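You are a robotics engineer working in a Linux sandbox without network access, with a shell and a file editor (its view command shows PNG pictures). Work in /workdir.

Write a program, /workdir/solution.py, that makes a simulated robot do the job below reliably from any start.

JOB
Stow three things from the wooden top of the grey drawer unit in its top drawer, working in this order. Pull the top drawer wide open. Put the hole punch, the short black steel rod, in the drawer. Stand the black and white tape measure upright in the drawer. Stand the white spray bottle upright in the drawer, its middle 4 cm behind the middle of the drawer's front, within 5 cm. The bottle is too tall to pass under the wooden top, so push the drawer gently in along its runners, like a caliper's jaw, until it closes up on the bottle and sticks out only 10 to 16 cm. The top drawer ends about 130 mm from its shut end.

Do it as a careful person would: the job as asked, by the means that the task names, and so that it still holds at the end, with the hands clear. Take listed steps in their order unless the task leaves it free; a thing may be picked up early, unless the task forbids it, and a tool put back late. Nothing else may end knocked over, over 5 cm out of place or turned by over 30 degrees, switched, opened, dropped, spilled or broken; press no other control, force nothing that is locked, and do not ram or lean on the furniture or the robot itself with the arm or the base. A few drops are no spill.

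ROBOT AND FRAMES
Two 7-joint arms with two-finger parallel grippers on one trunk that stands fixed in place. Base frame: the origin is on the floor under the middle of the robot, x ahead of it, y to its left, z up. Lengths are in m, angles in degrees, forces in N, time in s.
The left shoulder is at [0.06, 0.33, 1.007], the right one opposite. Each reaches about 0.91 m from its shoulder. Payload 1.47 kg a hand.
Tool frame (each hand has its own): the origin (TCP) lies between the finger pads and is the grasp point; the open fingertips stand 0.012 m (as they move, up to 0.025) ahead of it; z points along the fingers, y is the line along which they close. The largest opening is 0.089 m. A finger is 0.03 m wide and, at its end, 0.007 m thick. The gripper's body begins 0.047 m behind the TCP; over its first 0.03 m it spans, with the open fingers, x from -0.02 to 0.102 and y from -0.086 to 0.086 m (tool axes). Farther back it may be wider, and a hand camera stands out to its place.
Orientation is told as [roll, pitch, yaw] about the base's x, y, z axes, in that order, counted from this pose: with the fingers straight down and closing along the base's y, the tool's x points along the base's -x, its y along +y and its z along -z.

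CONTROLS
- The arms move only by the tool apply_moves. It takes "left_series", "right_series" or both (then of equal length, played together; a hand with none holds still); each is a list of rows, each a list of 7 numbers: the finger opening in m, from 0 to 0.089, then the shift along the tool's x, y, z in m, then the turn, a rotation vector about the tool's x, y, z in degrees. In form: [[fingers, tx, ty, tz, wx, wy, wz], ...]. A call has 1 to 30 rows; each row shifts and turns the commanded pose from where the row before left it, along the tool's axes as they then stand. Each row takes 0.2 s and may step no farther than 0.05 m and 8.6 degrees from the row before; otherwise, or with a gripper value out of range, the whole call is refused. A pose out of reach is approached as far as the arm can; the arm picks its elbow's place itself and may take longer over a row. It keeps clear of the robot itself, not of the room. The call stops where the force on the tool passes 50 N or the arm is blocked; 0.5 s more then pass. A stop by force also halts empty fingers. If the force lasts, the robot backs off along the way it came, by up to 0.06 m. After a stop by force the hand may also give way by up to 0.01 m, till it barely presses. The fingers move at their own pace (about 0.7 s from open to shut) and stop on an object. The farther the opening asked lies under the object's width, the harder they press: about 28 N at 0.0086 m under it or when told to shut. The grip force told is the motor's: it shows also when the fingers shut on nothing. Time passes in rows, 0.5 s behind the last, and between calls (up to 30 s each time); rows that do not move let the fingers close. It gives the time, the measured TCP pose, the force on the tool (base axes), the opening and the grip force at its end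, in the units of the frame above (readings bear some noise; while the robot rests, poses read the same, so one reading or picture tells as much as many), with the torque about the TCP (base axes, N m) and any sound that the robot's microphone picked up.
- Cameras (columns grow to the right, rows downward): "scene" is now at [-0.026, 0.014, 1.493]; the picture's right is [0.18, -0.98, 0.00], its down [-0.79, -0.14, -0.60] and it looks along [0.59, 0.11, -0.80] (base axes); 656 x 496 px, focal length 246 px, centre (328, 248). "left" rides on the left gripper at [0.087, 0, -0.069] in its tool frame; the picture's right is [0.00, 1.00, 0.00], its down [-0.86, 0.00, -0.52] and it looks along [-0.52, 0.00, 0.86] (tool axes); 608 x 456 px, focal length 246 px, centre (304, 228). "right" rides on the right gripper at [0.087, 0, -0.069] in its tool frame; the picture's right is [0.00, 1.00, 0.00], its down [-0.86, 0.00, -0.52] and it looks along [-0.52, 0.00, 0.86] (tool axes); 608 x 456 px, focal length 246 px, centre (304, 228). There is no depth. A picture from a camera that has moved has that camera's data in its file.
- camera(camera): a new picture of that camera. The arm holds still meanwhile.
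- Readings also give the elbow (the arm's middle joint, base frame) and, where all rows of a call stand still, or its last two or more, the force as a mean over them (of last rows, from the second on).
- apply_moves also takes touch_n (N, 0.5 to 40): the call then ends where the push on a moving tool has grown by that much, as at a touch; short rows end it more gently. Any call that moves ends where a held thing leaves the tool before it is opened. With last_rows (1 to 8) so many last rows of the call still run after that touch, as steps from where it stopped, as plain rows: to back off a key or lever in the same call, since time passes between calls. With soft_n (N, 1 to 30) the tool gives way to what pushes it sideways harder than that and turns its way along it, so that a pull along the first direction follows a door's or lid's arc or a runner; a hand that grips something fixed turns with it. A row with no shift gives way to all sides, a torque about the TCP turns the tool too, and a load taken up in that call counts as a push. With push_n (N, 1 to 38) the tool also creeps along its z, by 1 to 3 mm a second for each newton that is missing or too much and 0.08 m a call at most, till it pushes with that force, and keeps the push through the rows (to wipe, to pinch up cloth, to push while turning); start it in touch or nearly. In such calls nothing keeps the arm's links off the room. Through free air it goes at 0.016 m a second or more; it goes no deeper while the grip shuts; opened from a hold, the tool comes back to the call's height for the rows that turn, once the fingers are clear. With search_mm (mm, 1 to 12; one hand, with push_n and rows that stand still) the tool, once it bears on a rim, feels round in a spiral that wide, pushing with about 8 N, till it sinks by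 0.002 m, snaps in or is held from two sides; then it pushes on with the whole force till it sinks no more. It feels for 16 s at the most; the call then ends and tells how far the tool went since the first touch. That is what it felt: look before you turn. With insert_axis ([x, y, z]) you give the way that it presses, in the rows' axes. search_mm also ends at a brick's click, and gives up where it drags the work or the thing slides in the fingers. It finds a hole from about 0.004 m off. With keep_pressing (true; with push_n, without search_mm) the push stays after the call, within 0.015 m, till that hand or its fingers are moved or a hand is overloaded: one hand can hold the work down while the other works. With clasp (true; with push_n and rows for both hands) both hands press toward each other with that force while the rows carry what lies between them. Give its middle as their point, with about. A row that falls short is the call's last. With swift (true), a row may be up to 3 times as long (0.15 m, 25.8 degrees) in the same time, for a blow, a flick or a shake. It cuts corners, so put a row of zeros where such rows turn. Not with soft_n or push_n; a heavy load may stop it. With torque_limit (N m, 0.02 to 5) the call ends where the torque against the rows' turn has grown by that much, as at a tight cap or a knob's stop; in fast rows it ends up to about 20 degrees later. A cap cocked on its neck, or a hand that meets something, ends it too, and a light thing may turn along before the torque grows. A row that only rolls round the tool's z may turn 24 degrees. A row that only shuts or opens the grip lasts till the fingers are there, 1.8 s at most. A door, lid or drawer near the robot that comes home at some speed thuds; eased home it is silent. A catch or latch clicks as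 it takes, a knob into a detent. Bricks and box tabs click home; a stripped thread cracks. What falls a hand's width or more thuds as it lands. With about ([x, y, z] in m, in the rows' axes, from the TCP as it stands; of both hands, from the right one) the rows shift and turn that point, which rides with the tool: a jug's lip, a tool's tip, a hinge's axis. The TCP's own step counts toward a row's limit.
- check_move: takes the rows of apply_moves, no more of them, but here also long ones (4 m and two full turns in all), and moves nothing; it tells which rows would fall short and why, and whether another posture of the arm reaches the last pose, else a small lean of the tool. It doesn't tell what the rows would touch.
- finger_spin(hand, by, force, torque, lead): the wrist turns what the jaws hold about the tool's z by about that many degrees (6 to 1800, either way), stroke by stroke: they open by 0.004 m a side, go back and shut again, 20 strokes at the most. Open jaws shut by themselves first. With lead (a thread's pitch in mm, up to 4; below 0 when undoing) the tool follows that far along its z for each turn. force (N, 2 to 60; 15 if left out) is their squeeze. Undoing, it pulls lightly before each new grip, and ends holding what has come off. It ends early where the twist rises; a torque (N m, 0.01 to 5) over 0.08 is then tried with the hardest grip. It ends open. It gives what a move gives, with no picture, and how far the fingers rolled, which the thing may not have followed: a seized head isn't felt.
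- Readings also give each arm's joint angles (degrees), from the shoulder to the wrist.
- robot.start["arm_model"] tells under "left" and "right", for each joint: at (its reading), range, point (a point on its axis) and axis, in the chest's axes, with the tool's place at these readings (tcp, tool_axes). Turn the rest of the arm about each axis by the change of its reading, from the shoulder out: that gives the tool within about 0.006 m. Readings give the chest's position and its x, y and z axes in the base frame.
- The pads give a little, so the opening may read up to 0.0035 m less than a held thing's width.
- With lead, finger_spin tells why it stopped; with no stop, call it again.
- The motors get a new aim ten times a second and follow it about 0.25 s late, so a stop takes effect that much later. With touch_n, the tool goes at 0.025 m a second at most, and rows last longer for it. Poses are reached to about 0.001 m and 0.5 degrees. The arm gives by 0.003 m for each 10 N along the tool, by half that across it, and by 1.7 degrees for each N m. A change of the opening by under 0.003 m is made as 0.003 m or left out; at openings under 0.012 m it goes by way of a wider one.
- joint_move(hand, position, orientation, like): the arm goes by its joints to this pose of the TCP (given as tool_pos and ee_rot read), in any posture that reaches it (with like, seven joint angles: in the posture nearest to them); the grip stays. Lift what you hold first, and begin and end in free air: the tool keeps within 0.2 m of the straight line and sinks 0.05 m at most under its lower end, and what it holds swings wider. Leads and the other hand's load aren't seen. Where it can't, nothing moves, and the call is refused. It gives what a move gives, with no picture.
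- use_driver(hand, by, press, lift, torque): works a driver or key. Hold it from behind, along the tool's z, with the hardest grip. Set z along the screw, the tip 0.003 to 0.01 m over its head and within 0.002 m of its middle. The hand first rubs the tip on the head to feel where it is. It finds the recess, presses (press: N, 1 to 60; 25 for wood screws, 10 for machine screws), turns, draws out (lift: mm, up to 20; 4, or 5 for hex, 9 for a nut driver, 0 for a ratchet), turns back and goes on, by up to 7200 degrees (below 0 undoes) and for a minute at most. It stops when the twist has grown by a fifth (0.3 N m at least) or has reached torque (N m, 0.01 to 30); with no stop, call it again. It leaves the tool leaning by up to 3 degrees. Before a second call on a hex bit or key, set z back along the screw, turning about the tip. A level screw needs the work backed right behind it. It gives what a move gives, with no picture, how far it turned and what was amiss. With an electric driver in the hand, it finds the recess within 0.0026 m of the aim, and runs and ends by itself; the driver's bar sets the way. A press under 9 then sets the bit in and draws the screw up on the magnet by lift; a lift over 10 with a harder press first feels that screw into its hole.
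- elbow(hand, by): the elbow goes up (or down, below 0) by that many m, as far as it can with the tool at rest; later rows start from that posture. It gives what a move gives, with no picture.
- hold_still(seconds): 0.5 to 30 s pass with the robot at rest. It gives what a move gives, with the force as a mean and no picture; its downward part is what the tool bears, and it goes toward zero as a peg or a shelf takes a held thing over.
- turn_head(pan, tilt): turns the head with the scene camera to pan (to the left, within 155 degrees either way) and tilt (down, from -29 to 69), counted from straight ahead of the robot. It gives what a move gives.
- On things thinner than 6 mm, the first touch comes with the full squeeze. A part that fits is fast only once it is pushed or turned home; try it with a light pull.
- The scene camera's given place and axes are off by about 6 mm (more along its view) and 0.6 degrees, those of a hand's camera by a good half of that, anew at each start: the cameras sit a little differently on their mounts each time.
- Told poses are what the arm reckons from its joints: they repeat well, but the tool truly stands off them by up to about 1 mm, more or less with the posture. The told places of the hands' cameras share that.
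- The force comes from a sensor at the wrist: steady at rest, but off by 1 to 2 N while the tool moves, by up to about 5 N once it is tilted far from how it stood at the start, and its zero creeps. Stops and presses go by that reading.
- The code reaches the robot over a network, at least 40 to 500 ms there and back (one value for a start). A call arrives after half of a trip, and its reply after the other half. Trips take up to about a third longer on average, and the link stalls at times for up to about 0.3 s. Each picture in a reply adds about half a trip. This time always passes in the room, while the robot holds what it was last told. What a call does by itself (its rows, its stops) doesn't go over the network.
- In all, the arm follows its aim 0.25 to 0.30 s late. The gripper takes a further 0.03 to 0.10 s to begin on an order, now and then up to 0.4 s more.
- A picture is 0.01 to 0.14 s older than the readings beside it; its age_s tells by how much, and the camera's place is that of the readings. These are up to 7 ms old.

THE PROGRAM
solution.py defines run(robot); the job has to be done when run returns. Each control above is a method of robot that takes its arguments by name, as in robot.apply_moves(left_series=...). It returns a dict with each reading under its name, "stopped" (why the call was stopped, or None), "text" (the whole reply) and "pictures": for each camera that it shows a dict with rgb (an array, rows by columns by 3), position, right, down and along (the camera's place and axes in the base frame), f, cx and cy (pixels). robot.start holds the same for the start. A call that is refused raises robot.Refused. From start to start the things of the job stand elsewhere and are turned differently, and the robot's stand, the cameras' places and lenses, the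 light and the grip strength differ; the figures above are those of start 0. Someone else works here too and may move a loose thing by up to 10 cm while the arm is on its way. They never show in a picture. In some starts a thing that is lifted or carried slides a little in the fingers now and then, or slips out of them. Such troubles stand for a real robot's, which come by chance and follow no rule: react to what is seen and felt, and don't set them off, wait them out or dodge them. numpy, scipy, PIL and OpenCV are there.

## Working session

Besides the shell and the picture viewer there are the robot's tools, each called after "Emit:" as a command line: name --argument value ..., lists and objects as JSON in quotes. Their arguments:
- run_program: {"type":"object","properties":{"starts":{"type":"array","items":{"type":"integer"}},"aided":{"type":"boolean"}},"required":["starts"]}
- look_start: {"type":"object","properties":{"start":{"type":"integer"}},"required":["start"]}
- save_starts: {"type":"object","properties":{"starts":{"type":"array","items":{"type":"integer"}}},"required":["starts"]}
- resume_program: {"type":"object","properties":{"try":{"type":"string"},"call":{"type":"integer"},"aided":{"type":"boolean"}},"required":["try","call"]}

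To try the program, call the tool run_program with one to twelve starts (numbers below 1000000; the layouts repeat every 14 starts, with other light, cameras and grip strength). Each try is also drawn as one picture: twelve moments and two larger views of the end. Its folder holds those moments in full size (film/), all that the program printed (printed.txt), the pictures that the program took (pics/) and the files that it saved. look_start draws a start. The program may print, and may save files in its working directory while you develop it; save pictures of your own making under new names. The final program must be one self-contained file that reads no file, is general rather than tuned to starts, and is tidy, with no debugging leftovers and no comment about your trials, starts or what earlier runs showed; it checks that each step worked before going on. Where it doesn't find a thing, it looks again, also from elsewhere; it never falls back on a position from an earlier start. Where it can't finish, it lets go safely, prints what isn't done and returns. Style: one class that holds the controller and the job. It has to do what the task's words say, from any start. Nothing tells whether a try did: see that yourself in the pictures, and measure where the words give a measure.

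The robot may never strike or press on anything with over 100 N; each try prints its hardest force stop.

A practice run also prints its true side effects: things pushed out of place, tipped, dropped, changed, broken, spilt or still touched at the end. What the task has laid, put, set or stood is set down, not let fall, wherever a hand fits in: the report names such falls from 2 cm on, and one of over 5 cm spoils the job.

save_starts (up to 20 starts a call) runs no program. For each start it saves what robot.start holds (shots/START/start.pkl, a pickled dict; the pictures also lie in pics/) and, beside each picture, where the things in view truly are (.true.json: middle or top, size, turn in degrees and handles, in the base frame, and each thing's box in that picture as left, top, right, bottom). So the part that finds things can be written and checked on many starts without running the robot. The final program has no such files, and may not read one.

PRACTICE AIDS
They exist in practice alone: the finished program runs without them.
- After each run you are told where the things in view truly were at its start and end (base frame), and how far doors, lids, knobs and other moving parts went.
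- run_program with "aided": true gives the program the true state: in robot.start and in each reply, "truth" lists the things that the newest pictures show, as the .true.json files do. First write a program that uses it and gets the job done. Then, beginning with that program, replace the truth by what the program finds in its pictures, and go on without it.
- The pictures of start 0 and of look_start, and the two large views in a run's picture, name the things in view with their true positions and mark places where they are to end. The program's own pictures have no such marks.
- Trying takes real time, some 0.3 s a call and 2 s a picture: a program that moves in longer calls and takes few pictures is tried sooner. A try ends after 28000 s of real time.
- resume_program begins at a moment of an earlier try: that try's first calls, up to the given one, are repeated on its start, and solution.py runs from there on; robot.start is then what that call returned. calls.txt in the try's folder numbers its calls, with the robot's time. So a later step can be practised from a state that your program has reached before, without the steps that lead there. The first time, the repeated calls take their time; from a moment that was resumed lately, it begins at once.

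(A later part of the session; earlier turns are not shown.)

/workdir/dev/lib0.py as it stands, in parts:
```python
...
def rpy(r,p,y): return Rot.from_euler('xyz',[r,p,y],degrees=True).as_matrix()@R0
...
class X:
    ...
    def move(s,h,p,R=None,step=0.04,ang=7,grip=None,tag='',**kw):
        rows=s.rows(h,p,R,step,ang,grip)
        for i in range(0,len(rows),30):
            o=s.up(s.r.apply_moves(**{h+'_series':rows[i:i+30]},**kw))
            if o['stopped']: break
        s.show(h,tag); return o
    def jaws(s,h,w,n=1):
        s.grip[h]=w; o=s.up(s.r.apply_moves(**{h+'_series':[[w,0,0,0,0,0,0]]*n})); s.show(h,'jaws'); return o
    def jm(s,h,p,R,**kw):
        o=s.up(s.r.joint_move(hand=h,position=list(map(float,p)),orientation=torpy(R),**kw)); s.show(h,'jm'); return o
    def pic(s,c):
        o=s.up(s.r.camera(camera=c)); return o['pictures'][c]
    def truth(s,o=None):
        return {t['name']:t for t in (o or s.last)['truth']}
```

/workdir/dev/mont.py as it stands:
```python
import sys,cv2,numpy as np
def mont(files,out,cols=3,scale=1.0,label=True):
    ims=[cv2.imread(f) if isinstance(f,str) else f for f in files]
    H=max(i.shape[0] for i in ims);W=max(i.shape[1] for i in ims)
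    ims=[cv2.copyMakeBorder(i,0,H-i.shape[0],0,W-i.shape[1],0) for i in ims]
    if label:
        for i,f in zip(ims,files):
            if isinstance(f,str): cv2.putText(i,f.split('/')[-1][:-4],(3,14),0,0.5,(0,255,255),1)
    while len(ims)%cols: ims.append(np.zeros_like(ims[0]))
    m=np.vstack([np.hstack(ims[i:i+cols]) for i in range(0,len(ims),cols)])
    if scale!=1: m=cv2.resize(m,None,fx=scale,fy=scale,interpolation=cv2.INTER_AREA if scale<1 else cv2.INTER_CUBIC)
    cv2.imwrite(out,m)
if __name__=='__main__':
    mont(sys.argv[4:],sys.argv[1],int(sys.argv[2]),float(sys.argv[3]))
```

View /tmp/a.png

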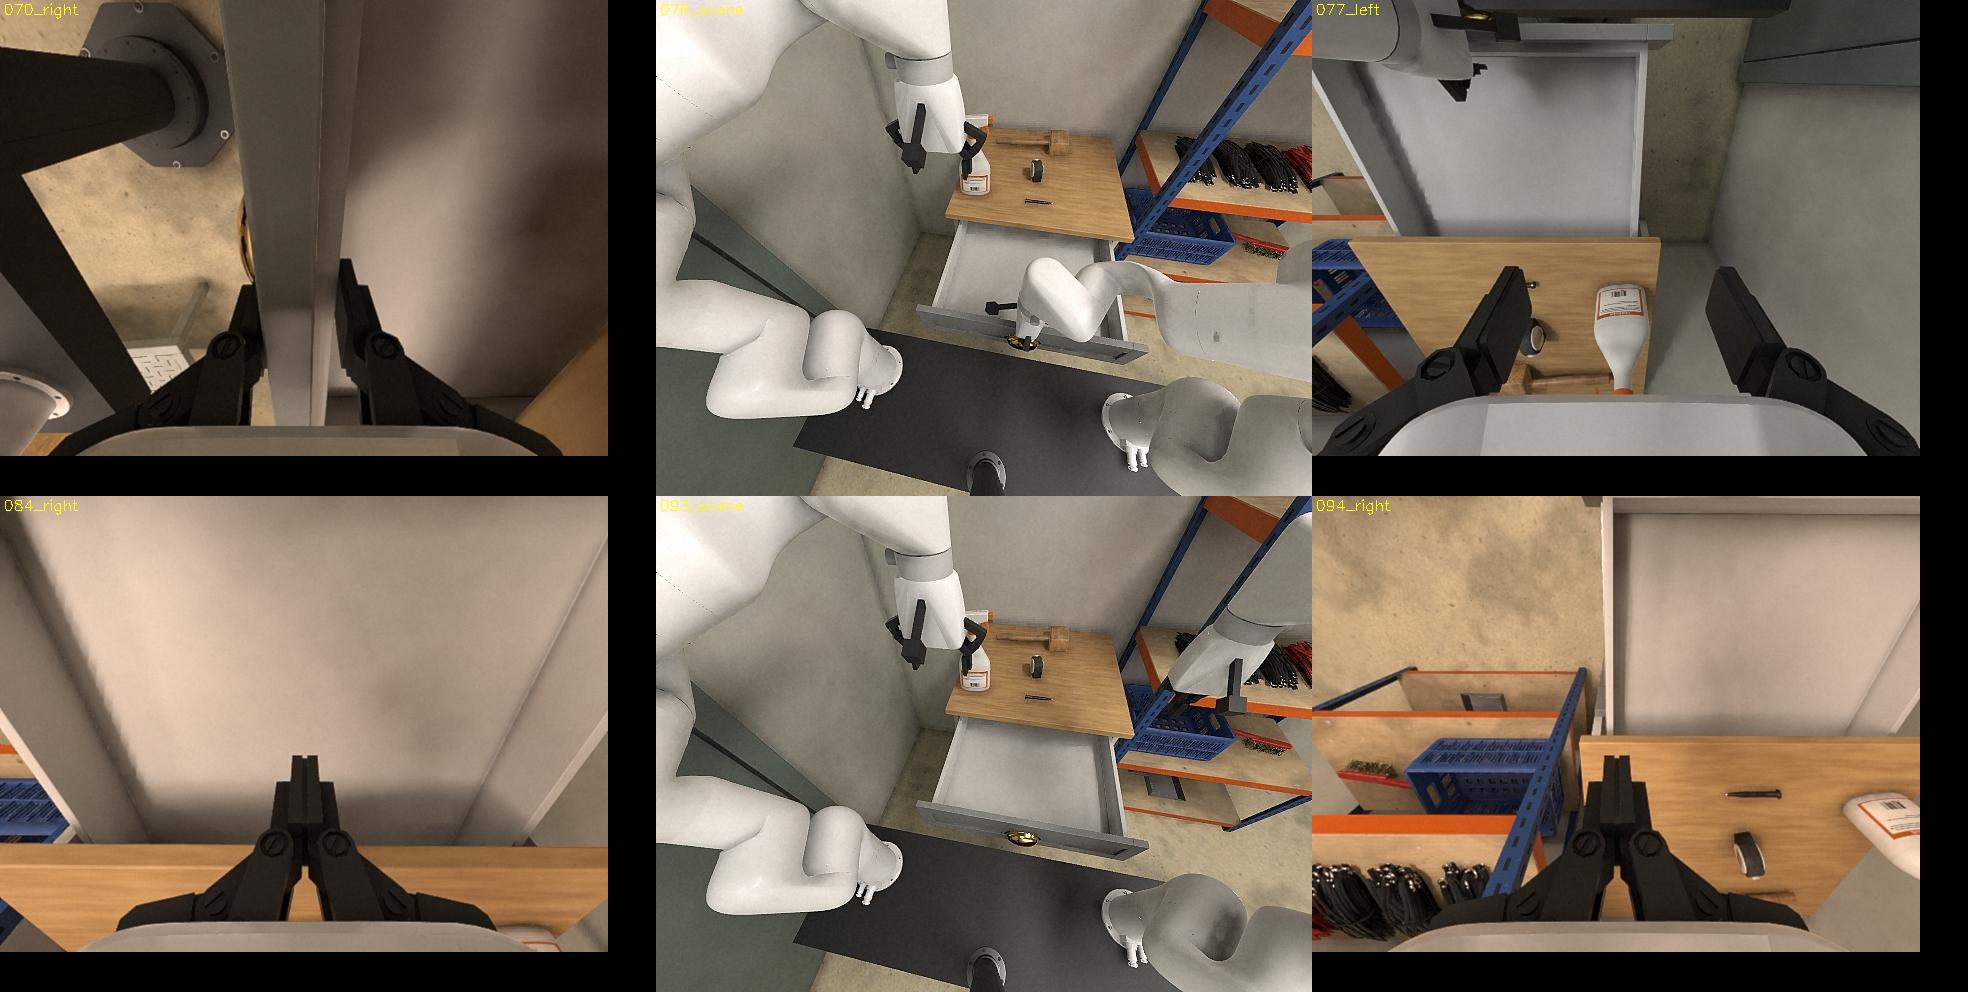

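View /workdir/runs/005_start0/film.png

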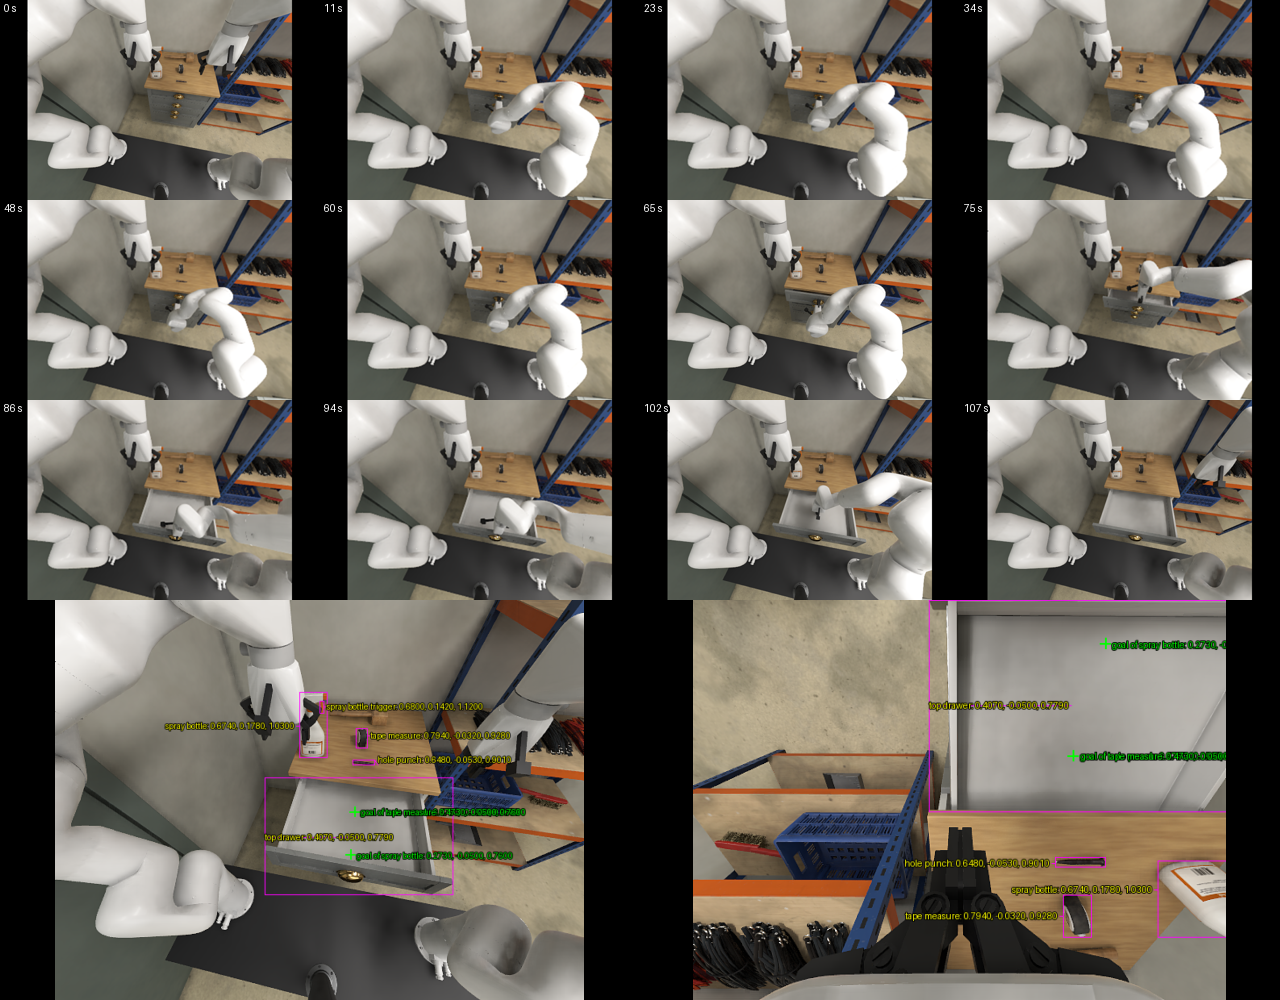

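```bash
cd /workdir/dev && cat >> lib0.py <<'EOF'
CAMP=np.array([0.087,0,-0.069]); CAMR=np.array([[0,1,0],[-0.856,0,-0.517],[-0.517,0,0.856]]).T
def lookpose(eye,target,down):
    eye=np.array(eye,float);a=np.array(target,float)-eye;a/=np.linalg.norm(a);d=np.array(down,float);d-=a*(d@a);d/=np.linalg.norm(d)
    C=np.column_stack([np.cross(d,a),d,a]); R=C@CAMR.T
    u,_,v=np.linalg.svd(R);R=u@v
    return eye-R@CAMP,R
EOF
cat > e4.py <<'EOF'
def run(robot):
    x=X(robot)
    T=x.truth(); b=np.array(T['spray bottle']['centre'])
    h='left'
    o=robot.check_move(left_series=[[0.08,-0.1,0,0,0,0,0],[0.08,-0.3,0,0,0,0,0],[0.08,0,0,0,0,0,-100]]); print(o)
    o=robot.check_move(left_series=[[0.08,-0.05,0,0,0,0,0],[0.08,0,0,0,0,0,-100]]); print(o['text'])
    o=robot.check_move(left_series=[[0.08,-0.05,0,0,0,0,0],[0.08,0,0,0,0,0,100]]); print(o['text'])
    x.move('right',[0.3,-0.3,1.15])
    for eye,tg in (([0.44,0.15,1.04],[b[0],b[1],1.06]),([0.53,0.16,1.11],[b[0],b[1],1.12]),([0.52,0.16,0.98],[b[0],b[1],0.99])):
        p,R=lookpose(eye,tg,[0,0,1]); x.move(h,p,R); x.pic(h)
    x.move(h,[0.45,0.2,1.2],rpy(0,-70,0))
    p,R=lookpose([0.62,0.17,1.30],[b[0],b[1],1.1],[1,0,0]); x.move(h,[0.5,0.2,1.32],R); x.move(h,p,R); x.pic(h)
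    x.move(h,[0.45,0.2,1.3],rpy(0,-40,0))
    x.move(h,[0.36,0.1,1.15],rpy(0,0,0))
    # the hand, seen by the other
    p,R=lookpose([0.36,-0.22,1.2],[0.36,0.1,1.24],[0,0,1]); x.jm('right',p,R); x.pic('right')
    x.move(h,[0.36,0.1,1.15],rpy(0,0,90)); x.pic('right')
    x.jaws(h,0.03,3); x.pic('right')
    x.jaws(h,0.0,3); x.pic('right')
EOF
cat lib0.py e4.py > ../solution.py
```

```text
(no output)
```

Emit:
run_program --starts '[0]' --aided true

```text
start 0: the program ran to its end; ended at 31 s after 24 calls; force stops 0; side effects: none; picture: runs/006_start0/film.png
truly, at the start (base frame, m): top drawer middle [0.775, -0.05, 0.779], slid to 0.0 (shut 0.0, open 0.475); hole punch middle [0.648, -0.053, 0.901], turned 180.0 degrees; tape measure middle [0.794, -0.032, 0.928], turned 16.0 degrees; spray bottle middle [0.674, 0.178, 1.03], turned 98.0 degrees; spray bottle trigger middle [0.68, 0.142, 1.12], turned to -0.0 degrees (shut 0.0, open 20.0)
truly, at the end (base frame, m): top drawer middle [0.775, -0.05, 0.779], slid to 0.0 (shut 0.0, open 0.475); hole punch middle [0.648, -0.053, 0.901], turned 180.0 degrees; tape measure middle [0.794, -0.032, 0.928], turned 16.0 degrees; spray bottle middle [0.674, 0.178, 1.03], turned 98.0 degrees; spray bottle trigger middle [0.68, 0.142, 1.12], turned to -0.0 degrees (shut 0.0, open 20.0)
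truly, parts that move: top drawer slides from 0 (shut) to 475 (open) mm: 0 at the start, 0 to 0 on the way, 0 at the end; spray bottle trigger turns from 0 (shut) to 20 (open) degrees: -0 at the start, -0 to -0 on the way, -0 at the end
58, 0.27], 'yaw': 98.0, 'tilt': 0, 'foot_top_z': [0.895, 1.165]}, {'name': 'spray bottle trigger', 'centre': [0.68, 0.142, 1.12], 'handles': [[0.68, 0.135, 1.115]], 'moves': 'turns', 'axis': [0.99, 0.14, 0.0], 'pivot': [0.679, 0.146, 1.143], 'now': -0.0, 'shut_open': [0.0, 20.0]}], 'pictures': {}}
every row is in reach
left hand would fall short: row 2 (row 2: the arm would meet the robot's body; short by 0.0 m and 16.0 degrees; another posture of the arm reaches the last pose)
 right t 2.3 p [0.2999, -0.2997, 1.1499] r [0.1, -0.1, 0.0] F [0.1, -0.2, -0.2] w 0.0887 gf 0.1 q [56.2, -49.8, -23.7, 120.7, -18.6, 105.7, -144.8] stop None
 left t 4.9 p [0.5394, 0.1622, 1.0876] r [-0.6, -63.7, 7.6] F [-0.7, -0.1, 3.0] w 0.0887 gf 0.0 q [44.5, -22.0, -16.3, 138.6, -89.0, 35.1, -79.2] stop None
 left t 6.4 p [0.6311, 0.172, 1.156] r [0.4, -62.7, 6.4] F [-0.9, -0.3, 3.5] w 0.0887 gf 0.1 q [43.8, -9.4, -23.4, 118.8, -73.3, 27.3, -99.0] stop None
 left t 8.0 p [0.6201, 0.1714, 1.0238] r [0.3, -62.8, 6.5] F [-0.3, -0.4, 3.2] w 0.0887 gf 0.0 q [40.3, -1.9, -21.7, 127.0, -103.8, 23.5, -63.6] stop None
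 left t 10.3 p [0.4504, 0.2007, 1.2004] r [-0.4, -69.6, 0.5] F [-0.2, -0.2, 3.3] w 0.0887 gf 0.0 q [44.9, -51.4, -12.8, 147.2, -75.4, 39.4, -105.3] stop None
 left t 13.3 p [0.4895, 0.1993, 1.2953] r [1.9, -2.3, 0.3] F [-0.2, 0.3, 0.0] w 0.0887 gf 0.1 q [39.3, 22.0, -44.1, 32.5, 16.9, 127.6, -171.2] stop None
 left t 14.2 p [0.4948, 0.1996, 1.292] r [1.9, -1.8, 0.4] F [0.2, 0.3, -0.2] w 0.0887 gf 0.0 q [29.1, 27.8, -37.9, 20.6, 20.6, 132.9, -170.1] stop None
 left t 16.4 p [0.4497, 0.2, 1.3004] r [0.0, -40.0, -0.1] F [-0.5, -0.1, 1.6] w 0.0887 gf 0.0 q [69.6, -36.0, -22.0, 104.6, -41.9, 80.3, -135.5] stop None
 left t 18.3 p [0.3593, 0.1009, 1.1507] r [0.2, 0.0, 0.1] F [0.0, 0.6, 0.0] w 0.0887 gf 0.0 q [77.3, -20.8, -30.4, 103.9, -10.5, 94.3, -132.1] stop None
jm right t 23.7 p [0.3601, -0.1213, 1.2514] r [-0.2, -65.8, 90.2] F [-0.3, 0.4, -0.4] w 0.0887 gf 0.0 q [-4.8, -33.6, 0.5, 124.0, 66.0, 93.8, 87.7] stop None
 left t 27.1 p [0.3604, 0.0989, 1.1486] r [0.0, 0.2, 90.1] F [0.0, -0.1, 0.1] w 0.0887 gf 0.0 q [62.2, -18.5, -19.3, 104.5, -5.9, 92.8, -46.4] stop None
jaws left t 28.9 p [0.3603, 0.0991, 1.1488] r [-0.1, 0.2, 90.0] F [0.3, 0.4, -0.1] w 0.0299 gf 0.1 q [62.2, -18.5, -19.3, 104.5, -5.9, 92.8, -46.5] stop None
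jaws left t 30.8 p [0.3603, 0.0991, 1.1488] r [-0.1, 0.2, 90.0] F [0.3, 0.2, -0.2] w 0.0 gf 22.0 q [62.2, -18.5, -19.3, 104.5, -5.9, 92.8, -46.5] stop None
```

```bash
cd /workdir/runs; d=$(ls -d * | tail -1); head -8 $d/printed.txt | cut -c1-900; python3 /workdir/dev/mont.py /tmp/a.png 3 1 $(ls $d/pics/*.png | grep -v /000_)
```

```text
{'stopped': None, 'text': 'left hand would fall short: row 2, 3 (row 2: the arm is stretched; short by 0.178 m and 0.0 degrees; no clear posture reaches the last pose from here)', 'left hand would fall short': 'row 2, 3 (row 2: the arm is stretched; short by 0.178 m and 0.0 degrees; no clear posture reaches the last pose from here)', 'truth': [{'name': 'top drawer', 'centre': [0.775, -0.05, 0.779], 'handles': [[0.544, -0.05, 0.795]], 'moves': 'slides', 'axis': [-1.0, 0.0, 0.0], 'now': 0.0, 'shut_open': [0.0, 0.475]}, {'name': 'hole punch', 'centre': [0.648, -0.053, 0.901], 'size': [0.017, 0.015, 0.095], 'yaw': 180.0, 'tilt': 88, 'foot_top_z': [0.889, 0.913]}, {'name': 'tape measure', 'centre': [0.794, -0.032, 0.928], 'size': [0.072, 0.032, 0.067], 'yaw': 16.0, 'tilt': 1, 'foot_top_z': [0.895, 0.962]}, {'name': 'spray bottle', 'centre': [0.674, 0.178, 1.03], 'size': [0.111, 0.058, 0.27], 
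every row is in reach
left hand would fall short: row 2 (row 2: the arm would meet the robot's body; short by 0.0 m and 16.0 degrees; another posture of the arm reaches the last pose)
 right t 2.3 p [0.2999, -0.2997, 1.1499] r [0.1, -0.1, 0.0] F [0.1, -0.2, -0.2] w 0.0887 gf 0.1 q [56.2, -49.8, -23.7, 120.7, -18.6, 105.7, -144.8] stop None
 left t 4.9 p [0.5394, 0.1622, 1.0876] r [-0.6, -63.7, 7.6] F [-0.7, -0.1, 3.0] w 0.0887 gf 0.0 q [44.5, -22.0, -16.3, 138.6, -89.0, 35.1, -79.2] stop None
 left t 6.4 p [0.6311, 0.172, 1.156] r [0.4, -62.7, 6.4] F [-0.9, -0.3, 3.5] w 0.0887 gf 0.1 q [43.8, -9.4, -23.4, 118.8, -73.3, 27.3, -99.0] stop None
 left t 8.0 p [0.6201, 0.1714, 1.0238] r [0.3, -62.8, 6.5] F [-0.3, -0.4, 3.2] w 0.0887 gf 0.0 q [40.3, -1.9, -21.7, 127.0, -103.8, 23.5, -63.6] stop None
 left t 10.3 p [0.4504, 0.2007, 1.2004] r [-0.4, -69.6, 0.5] F [-0.2, -0.2, 3.3] w 0.0887 gf 0.0 q [44.9, -51.4, -12.8, 147.2, -75.4, 39.4, -105.3] stop None
```

View /tmp/a.png

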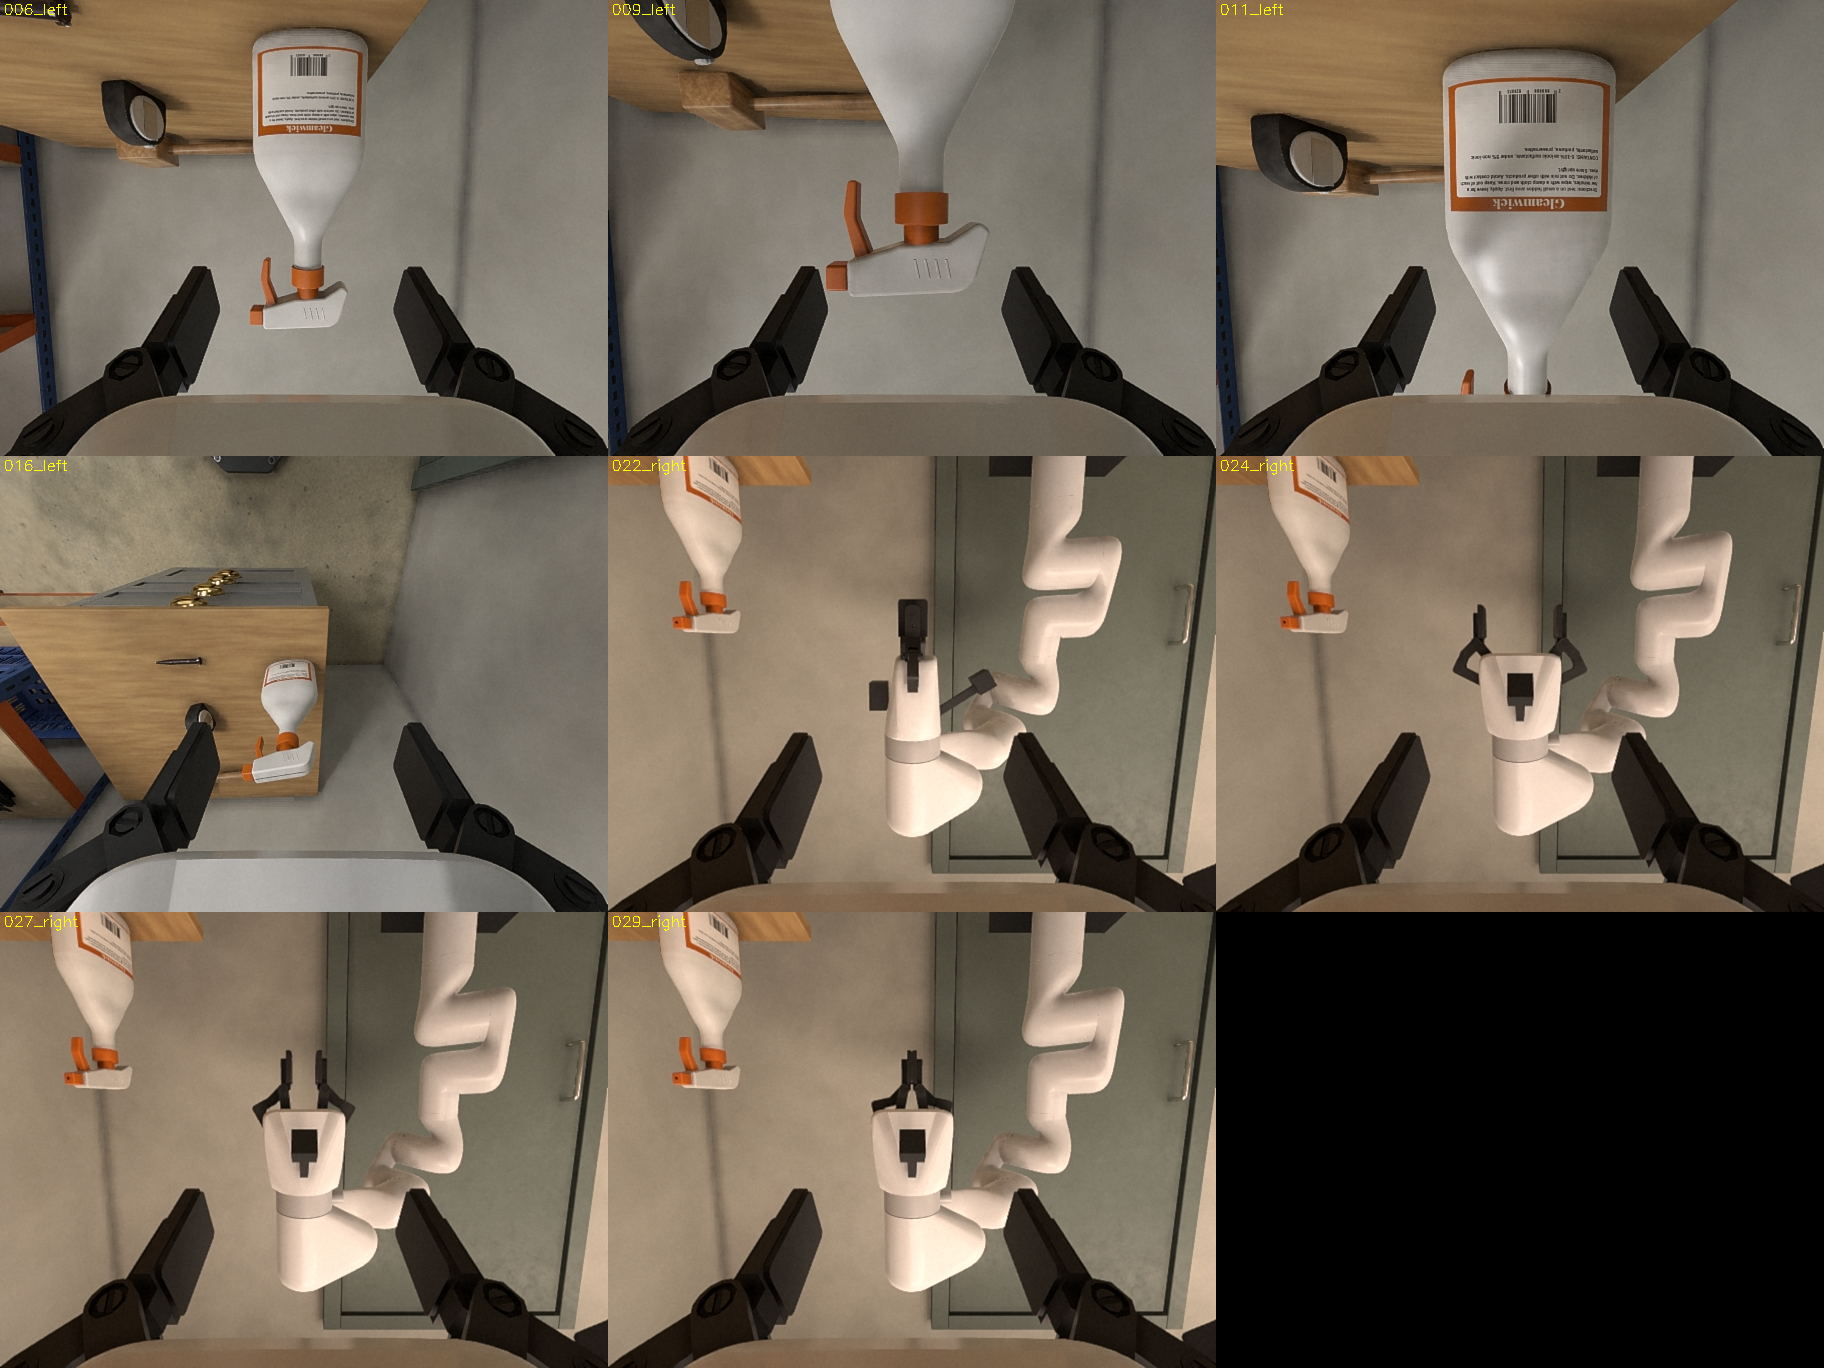

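```bash
cd /workdir/dev && cat > vz.py <<'EOF'
import json,cv2,numpy as np,os
def load(f):
    f=f[:-4] if f.endswith('.png') else f
    c=json.load(open(f+'.json')); c={k:(np.array(v) if isinstance(v,list) else v) for k,v in c.items()}
    c['rgb']=cv2.imread(f+'.png')[:,:,::-1].copy()
    if os.path.exists(f+'.true.json'): c['truth']={t['name']:t for t in json.load(open(f+'.true.json'))['things']}
    return c
def proj(c,P):
    d=np.asarray(P,float)-c['position']; z=d@c['along']
    return np.stack([c['cx']+c['f']*(d@c['right'])/z,c['cy']+c['f']*(d@c['down'])/z],-1)
def rect(c,o,u,v,ur,vr,res=0.0005,grid=0.01,lab=2):
    us=np.arange(ur[0],ur[1],res); vs=np.arange(vr[1],vr[0],-res)
    P=np.array(o)+us[None,:,None]*np.array(u)+vs[:,None,None]*np.array(v)
    q=proj(c,P).astype(np.float32)-0.5
    im=cv2.remap(c['rgb'][:,:,::-1],q[...,0],q[...,1],cv2.INTER_CUBIC).copy()
    ov=im.copy()
    for k in range(int(np.ceil(ur[0]/grid)),int(ur[1]/grid)+1):
        X=int(round((k*grid-ur[0])/res)); cv2.line(ov,(X,0),(X,len(vs)),(0,255,0) if k%5 else (255,0,0),1)
        if k%lab==0: cv2.putText(im,str(int(round(k*grid*1000))),(X-10,12),0,0.35,(0,0,255),1);cv2.putText(ov,str(int(round(k*grid*1000))),(X-10,12),0,0.35,(0,0,255),1)
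    for k in range(int(np.ceil(vr[0]/grid)),int(vr[1]/grid)+1):
        Y=int(round((vr[1]-k*grid)/res)); cv2.line(ov,(0,Y),(len(us),Y),(0,255,0) if k%5 else (255,0,0),1)
        if k%lab==0: cv2.putText(im,str(int(round(k*grid*1000))),(0,Y+4),0,0.35,(0,0,255),1);cv2.putText(ov,str(int(round(k*grid*1000))),(0,Y+4),0,0.35,(0,0,255),1)
    return cv2.addWeighted(im,0.75,ov,0.25,0)
EOF
python3 -c "
from vz import *
from mont import mont
D='../runs/006_start0/pics/'
a=np.radians(98);u=[np.cos(a),np.sin(a),0]
ims=[rect(load(D+n),[0.674,0.178,0.895],u,[0,0,1],(-0.08,0.08),(-0.02,0.29),0.0004) for n in('006_left','009_left','011_left')]
mont(ims,'/tmp/a.png',3)
ims=[rect(load(D+'022_right'),[0.3593,0.1009,1.1507],[-1,0,0],[0,0,1],(-0.11,0.13),(-0.04,0.31),0.0005)]+[rect(load(D+n),[0.3604,0.0989,1.1486],[-1,0,0],[0,0,1],(-0.11,0.13),(-0.04,0.31),0.0005) for n in ('024_right','027_right','029_right')]
mont(ims,'/tmp/b.png',4)
"
```

```text
(no output)
```

View /tmp/a.png

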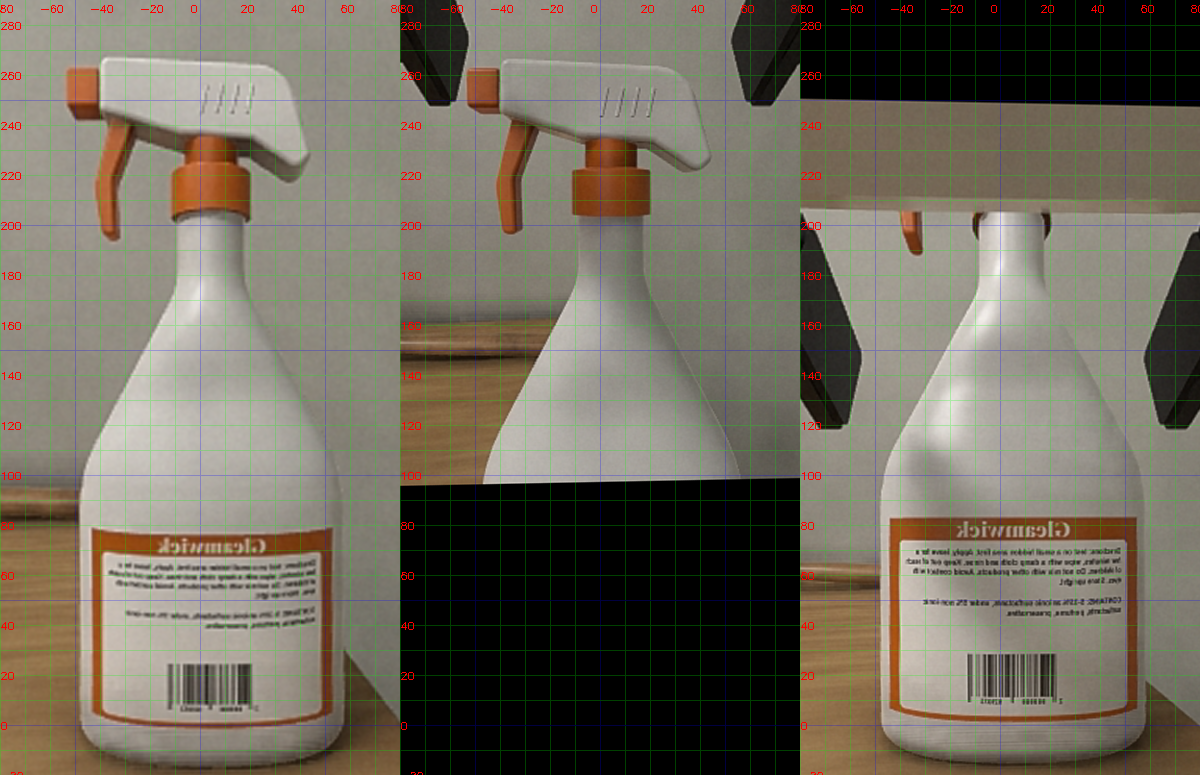

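View /tmp/b.png

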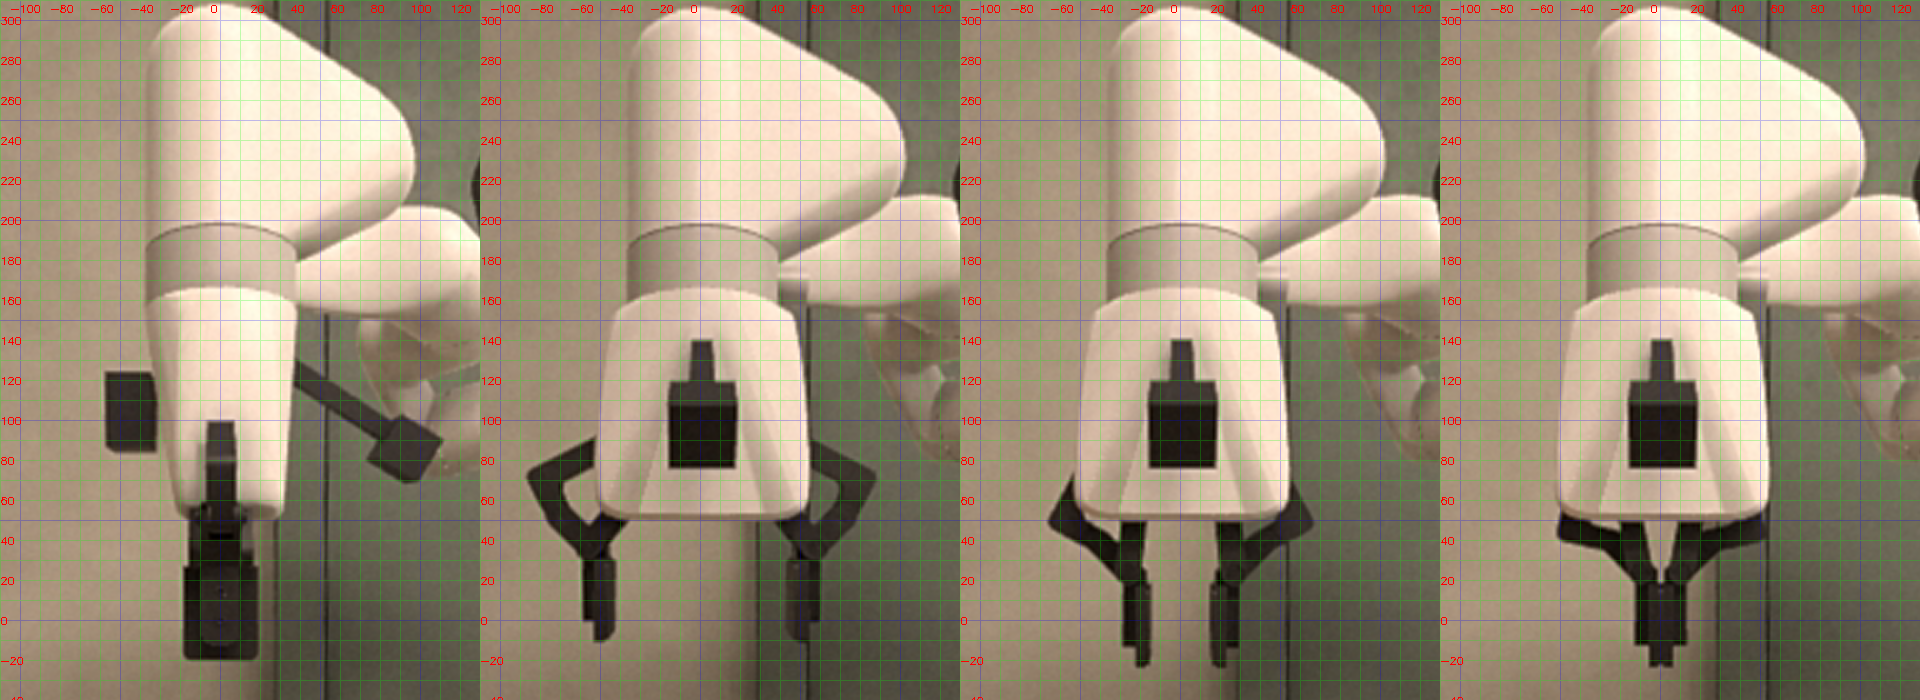

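```bash
cd /workdir/dev && python3 -c "
from vz import *
from mont import mont
D='../runs/005_start0/pics/'
ims=[rect(load(D+'093_scene'),[0,0,0.895],[0,-1,0],[1,0,0],(-0.45,0.55),(0.1,1.3),0.0015,0.05),
rect(load('../runs/006_start0/pics/016_left'),[0,0,0.895],[0,-1,0],[1,0,0],(-0.45,0.55),(0.1,1.3),0.0015,0.05),
rect(load('../runs/006_start0/pics/016_left'),[0,0,0],[0,-1,0],[1,0,0],(-1.2,0.8),(-0.6,1.8),0.003,0.1)]
mont(ims,'/tmp/a.png',3)
"
cat > e5.py <<'EOF'
def run(robot):
    x=X(robot)
    T=x.truth(); b=np.array(T['tape measure']['centre']); pu=np.array(T['hole punch']['centre'])
    h='right'
    x.move('left',[0.25,0.35,1.15])
    p,R=lookpose(pu+[-0.03,0,0.16],pu,[1,0,0]); x.move(h,p,R); x.pic(h)
    for eye,tg in ((b+[-0.17,0,0.07],b),(b+[-0.14,-0.07,0.08],b),(b+[-0.14,0.0,0.14],b)):
        p,R=lookpose(eye,tg,[0,0,1]); x.move(h,p,R); x.pic(h)
EOF
cat lib0.py e5.py > ../solution.py
```

```text
(no output)
```

View /tmp/a.png

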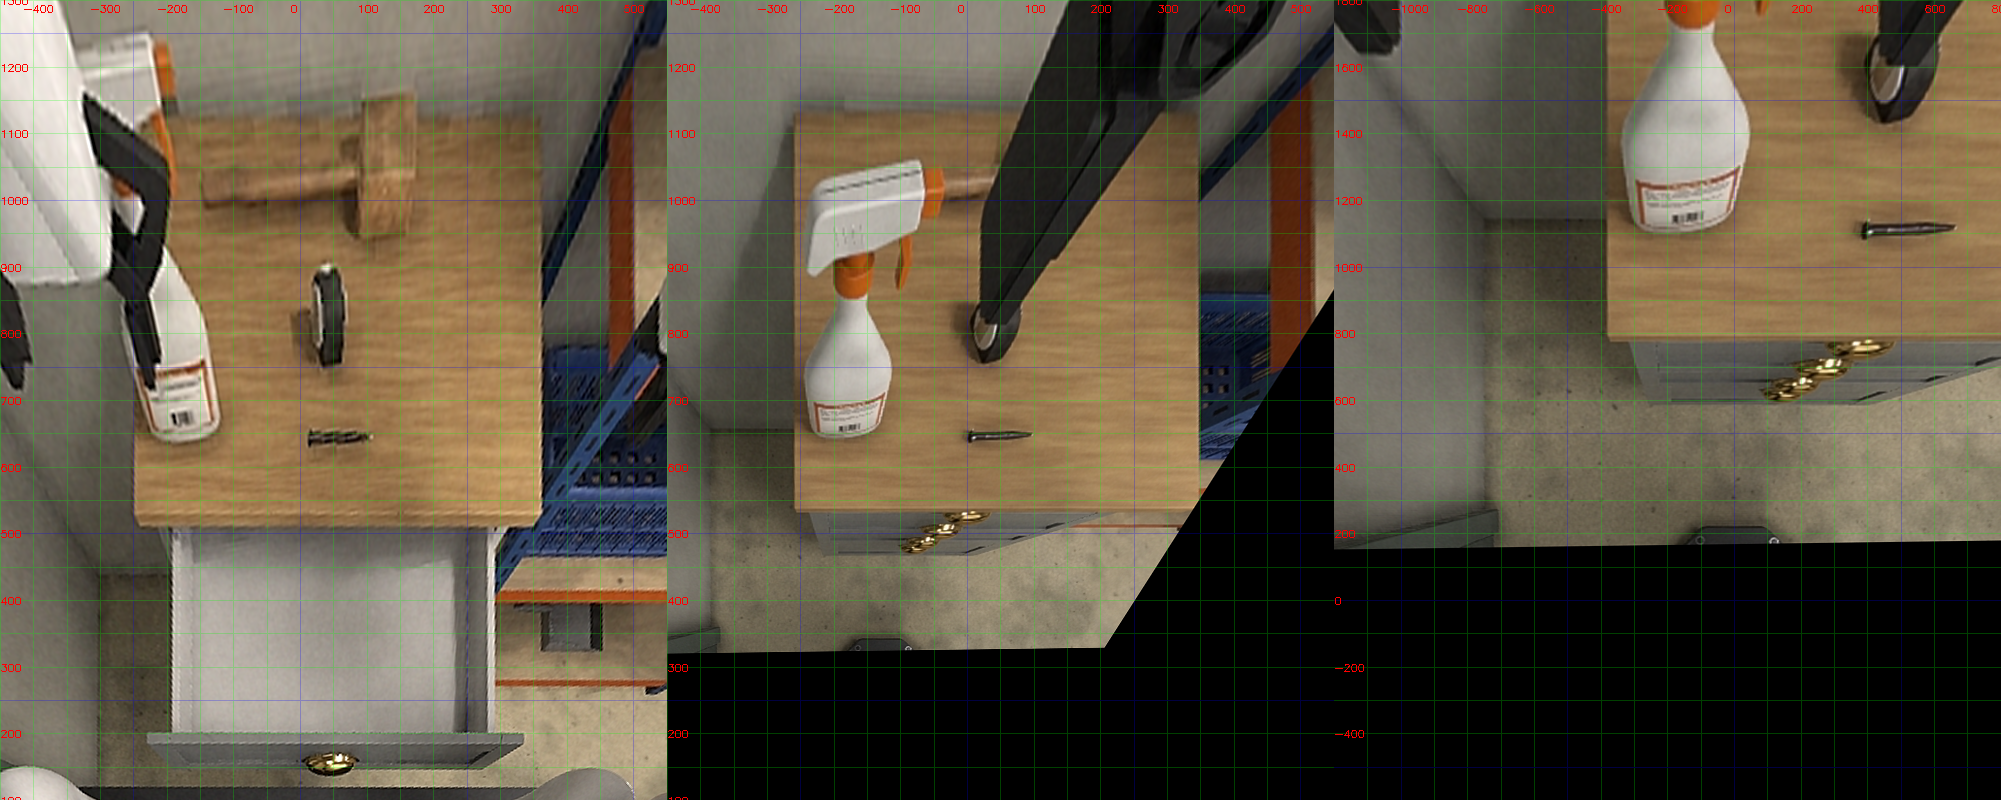

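Emit:
run_program --starts '[10,13]' --aided true

```text
start 10: the program ran to its end; ended at 12 s after 9 calls; force stops 0; side effects: none; picture: runs/007_start10/film.png
truly, at the start (base frame, m): top drawer middle [0.775, -0.05, 0.779], slid to 0.0 (shut 0.0, open 0.475); hole punch middle [0.648, -0.053, 0.901], turned 180.0 degrees; tape measure middle [0.754, -0.073, 0.928], turned -89.0 degrees; spray bottle middle [0.709, 0.07, 1.03], turned -108.0 degrees; spray bottle trigger middle [0.72, 0.105, 1.12], turned to -0.0 degrees (shut 0.0, open 20.0)
truly, at the end (base frame, m): top drawer middle [0.775, -0.05, 0.779], slid to 0.0 (shut 0.0, open 0.475); hole punch middle [0.648, -0.053, 0.901], turned 180.0 degrees; tape measure middle [0.754, -0.073, 0.928], turned -89.0 degrees; spray bottle middle [0.709, 0.07, 1.03], turned -108.0 degrees; spray bottle trigger middle [0.72, 0.105, 1.12], turned to -0.0 degrees (shut 0.0, open 20.0); wooden mallet middle [1.01, 0.0, 0.925], turned -90.0 degrees; second drawer middle [0.775, -0.05, 0.635], slid to 0.0 (shut 0.0, open 0.475)
truly, parts that move: top drawer slides from 0 (shut) to 475 (open) mm: 0 at the start, 0 to 0 on the way, 0 at the end; spray bottle trigger turns from 0 (shut) to 20 (open) degrees: -0 at the start, -0 to -0 on the way, -0 at the end; second drawer slides from 0 (shut) to 475 (open) mm: 0 at the start, 0 to 0 on the way, 0 at the end
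 left t 2.2 p [0.2501, 0.351, 1.1505] r [0.0, 0.0, 0.0] F [-0.4, 0.2, 0.3] w 0.0888 gf 0.0 q [43.1, -58.0, -19.0, 124.4, -17.2, 111.1, -153.7] stop None
 right t 5.0 p [0.6004, -0.0785, 1.0318] r [-0.2, 15.8, 0.0] F [0.4, 0.4, -1.0] w 0.0888 gf 0.1 q [27.6, 55.9, -27.4, 21.2, 28.4, 119.8, -160.4] stop None
 right t 7.7 p [0.6947, -0.072, 0.997] r [0.6, -36.4, -0.5] F [-0.6, -0.2, 0.9] w 0.0888 gf 0.1 q [64.5, 27.7, -46.2, 99.6, 8.4, 27.0, -158.2] stop None
 right t 9.8 p [0.7128, -0.0944, 0.9946] r [-0.7, -32.0, 27.0] F [0.1, -0.5, 1.3] w 0.0888 gf 0.0 q [-11.2, 26.9, 35.8, 95.0, -20.8, 31.8, -174.8] stop None
 right t 11.8 p [0.7156, -0.073, 1.0224] r [0.2, -13.7, 0.0] F [0.3, -0.1, 0.3] w 0.0888 gf 0.1 q [9.7, 41.9, 25.5, 54.6, -23.6, 74.7, -148.6] stop None

start 13: the program ran to its end; ended at 12 s after 9 calls; force stops 0; side effects: none; picture: runs/007_start13/film.png
truly, at the start (base frame, m): top drawer middle [0.775, -0.05, 0.779], slid to 0.0 (shut 0.0, open 0.475); hole punch middle [0.648, -0.053, 0.901], turned 180.0 degrees; tape measure middle [0.727, -0.139, 0.928], turned -97.0 degrees; spray bottle middle [0.681, 0.1, 1.03], turned -146.0 degrees; spray bottle trigger middle [0.711, 0.121, 1.12], turned to -0.0 degrees (shut 0.0, open 20.0)
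truly, at the end (base frame, m): top drawer middle [0.775, -0.05, 0.779], slid to 0.0 (shut 0.0, open 0.475); hole punch middle [0.648, -0.053, 0.901], turned 180.0 degrees; tape measure middle [0.727, -0.139, 0.928], turned -97.0 degrees; spray bottle middle [0.681, 0.1, 1.03], turned -146.0 degrees; spray bottle trigger middle [0.711, 0.121, 1.12], turned to -0.0 degrees (shut 0.0, open 20.0); wooden mallet middle [1.01, 0.0, 0.925], turned -90.0 degrees; second drawer middle [0.775, -0.05, 0.635], slid to 0.0 (shut 0.0, open 0.475)
truly, parts that move: top drawer slides from 0 (shut) to 475 (open) mm: 0 at the start, 0 to 0 on the way, 0 at the end; spray bottle trigger turns from 0 (shut) to 20 (open) degrees: -0 at the start, -0 to -0 on the way, -0 at the end; second drawer slides from 0 (shut) to 475 (open) mm: 0 at the start, 0 to 0 on the way, 0 at the end
 left t 2.0 p [0.2496, 0.3497, 1.1495] r [-0.2, 0.0, -0.1] F [-0.1, -0.3, 0.1] w 0.0887 gf 0.0 q [36.6, -56.5, -17.0, 125.1, -14.8, 109.5, -158.2] stop None
 right t 5.0 p [0.6094, -0.0828, 1.0106] r [0.2, 16.6, 0.1] F [0.2, 0.2, -0.5] w 0.0887 gf 0.0 q [28.0, 57.5, -32.1, 23.0, 32.5, 118.3, -162.5] stop None
 right t 7.5 p [0.6676, -0.138, 0.9952] r [-0.4, -36.4, 0.1] F [-1.5, -0.8, -0.2] w 0.0887 gf 0.1 q [70.0, 18.5, -53.7, 112.9, 4.1, 21.6, -161.0] stop None
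 right t 9.5 p [0.6855, -0.1602, 0.9948] r [0.0, -32.1, 26.6] F [-0.7, -1.6, 0.3] w 0.0887 gf 0.0 q [-39.4, 25.7, 59.6, 106.1, -28.1, 30.5, -174.8] stop None
 right t 11.3 p [0.6881, -0.1395, 1.0216] r [-0.1, -13.7, 0.1] F [-0.8, -0.1, -0.2] w 0.0887 gf 0.1 q [-14.7, 33.8, 48.1, 75.9, -32.6, 69.5, -145.9] stop None
```

```bash
cd /workdir/dev && python3 -c "
from vz import *
from mont import mont
import glob
ims=[]
for s,c,yaw in((10,[0.754,-0.073,0.895],-89),(13,[0.727,-0.139,0.895],-97)):
    fs=sorted(glob.glob(f'../runs/007_start{s}/pics/*_right.png'))[1:]
    a=np.radians(yaw);u=np.array([np.cos(a),np.sin(a),0]);n=np.array([-u[1],u[0],0])
    if s==10: ims.append(rect(load(fs[0]),[0.648,-0.053,0.901],[0,1,0],[1,0,0],(-0.06,0.06),(-0.04,0.05),0.0002))
    for f in fs[1:3]+([fs[3]] if s==13 else []): ims.append(rect(load(f),c-0.012*n,u,[0,0,1],(-0.06,0.06),(-0.01,0.08),0.0002))
mont(ims,'/tmp/a.png',3)
"
```

```text
(no output)
```

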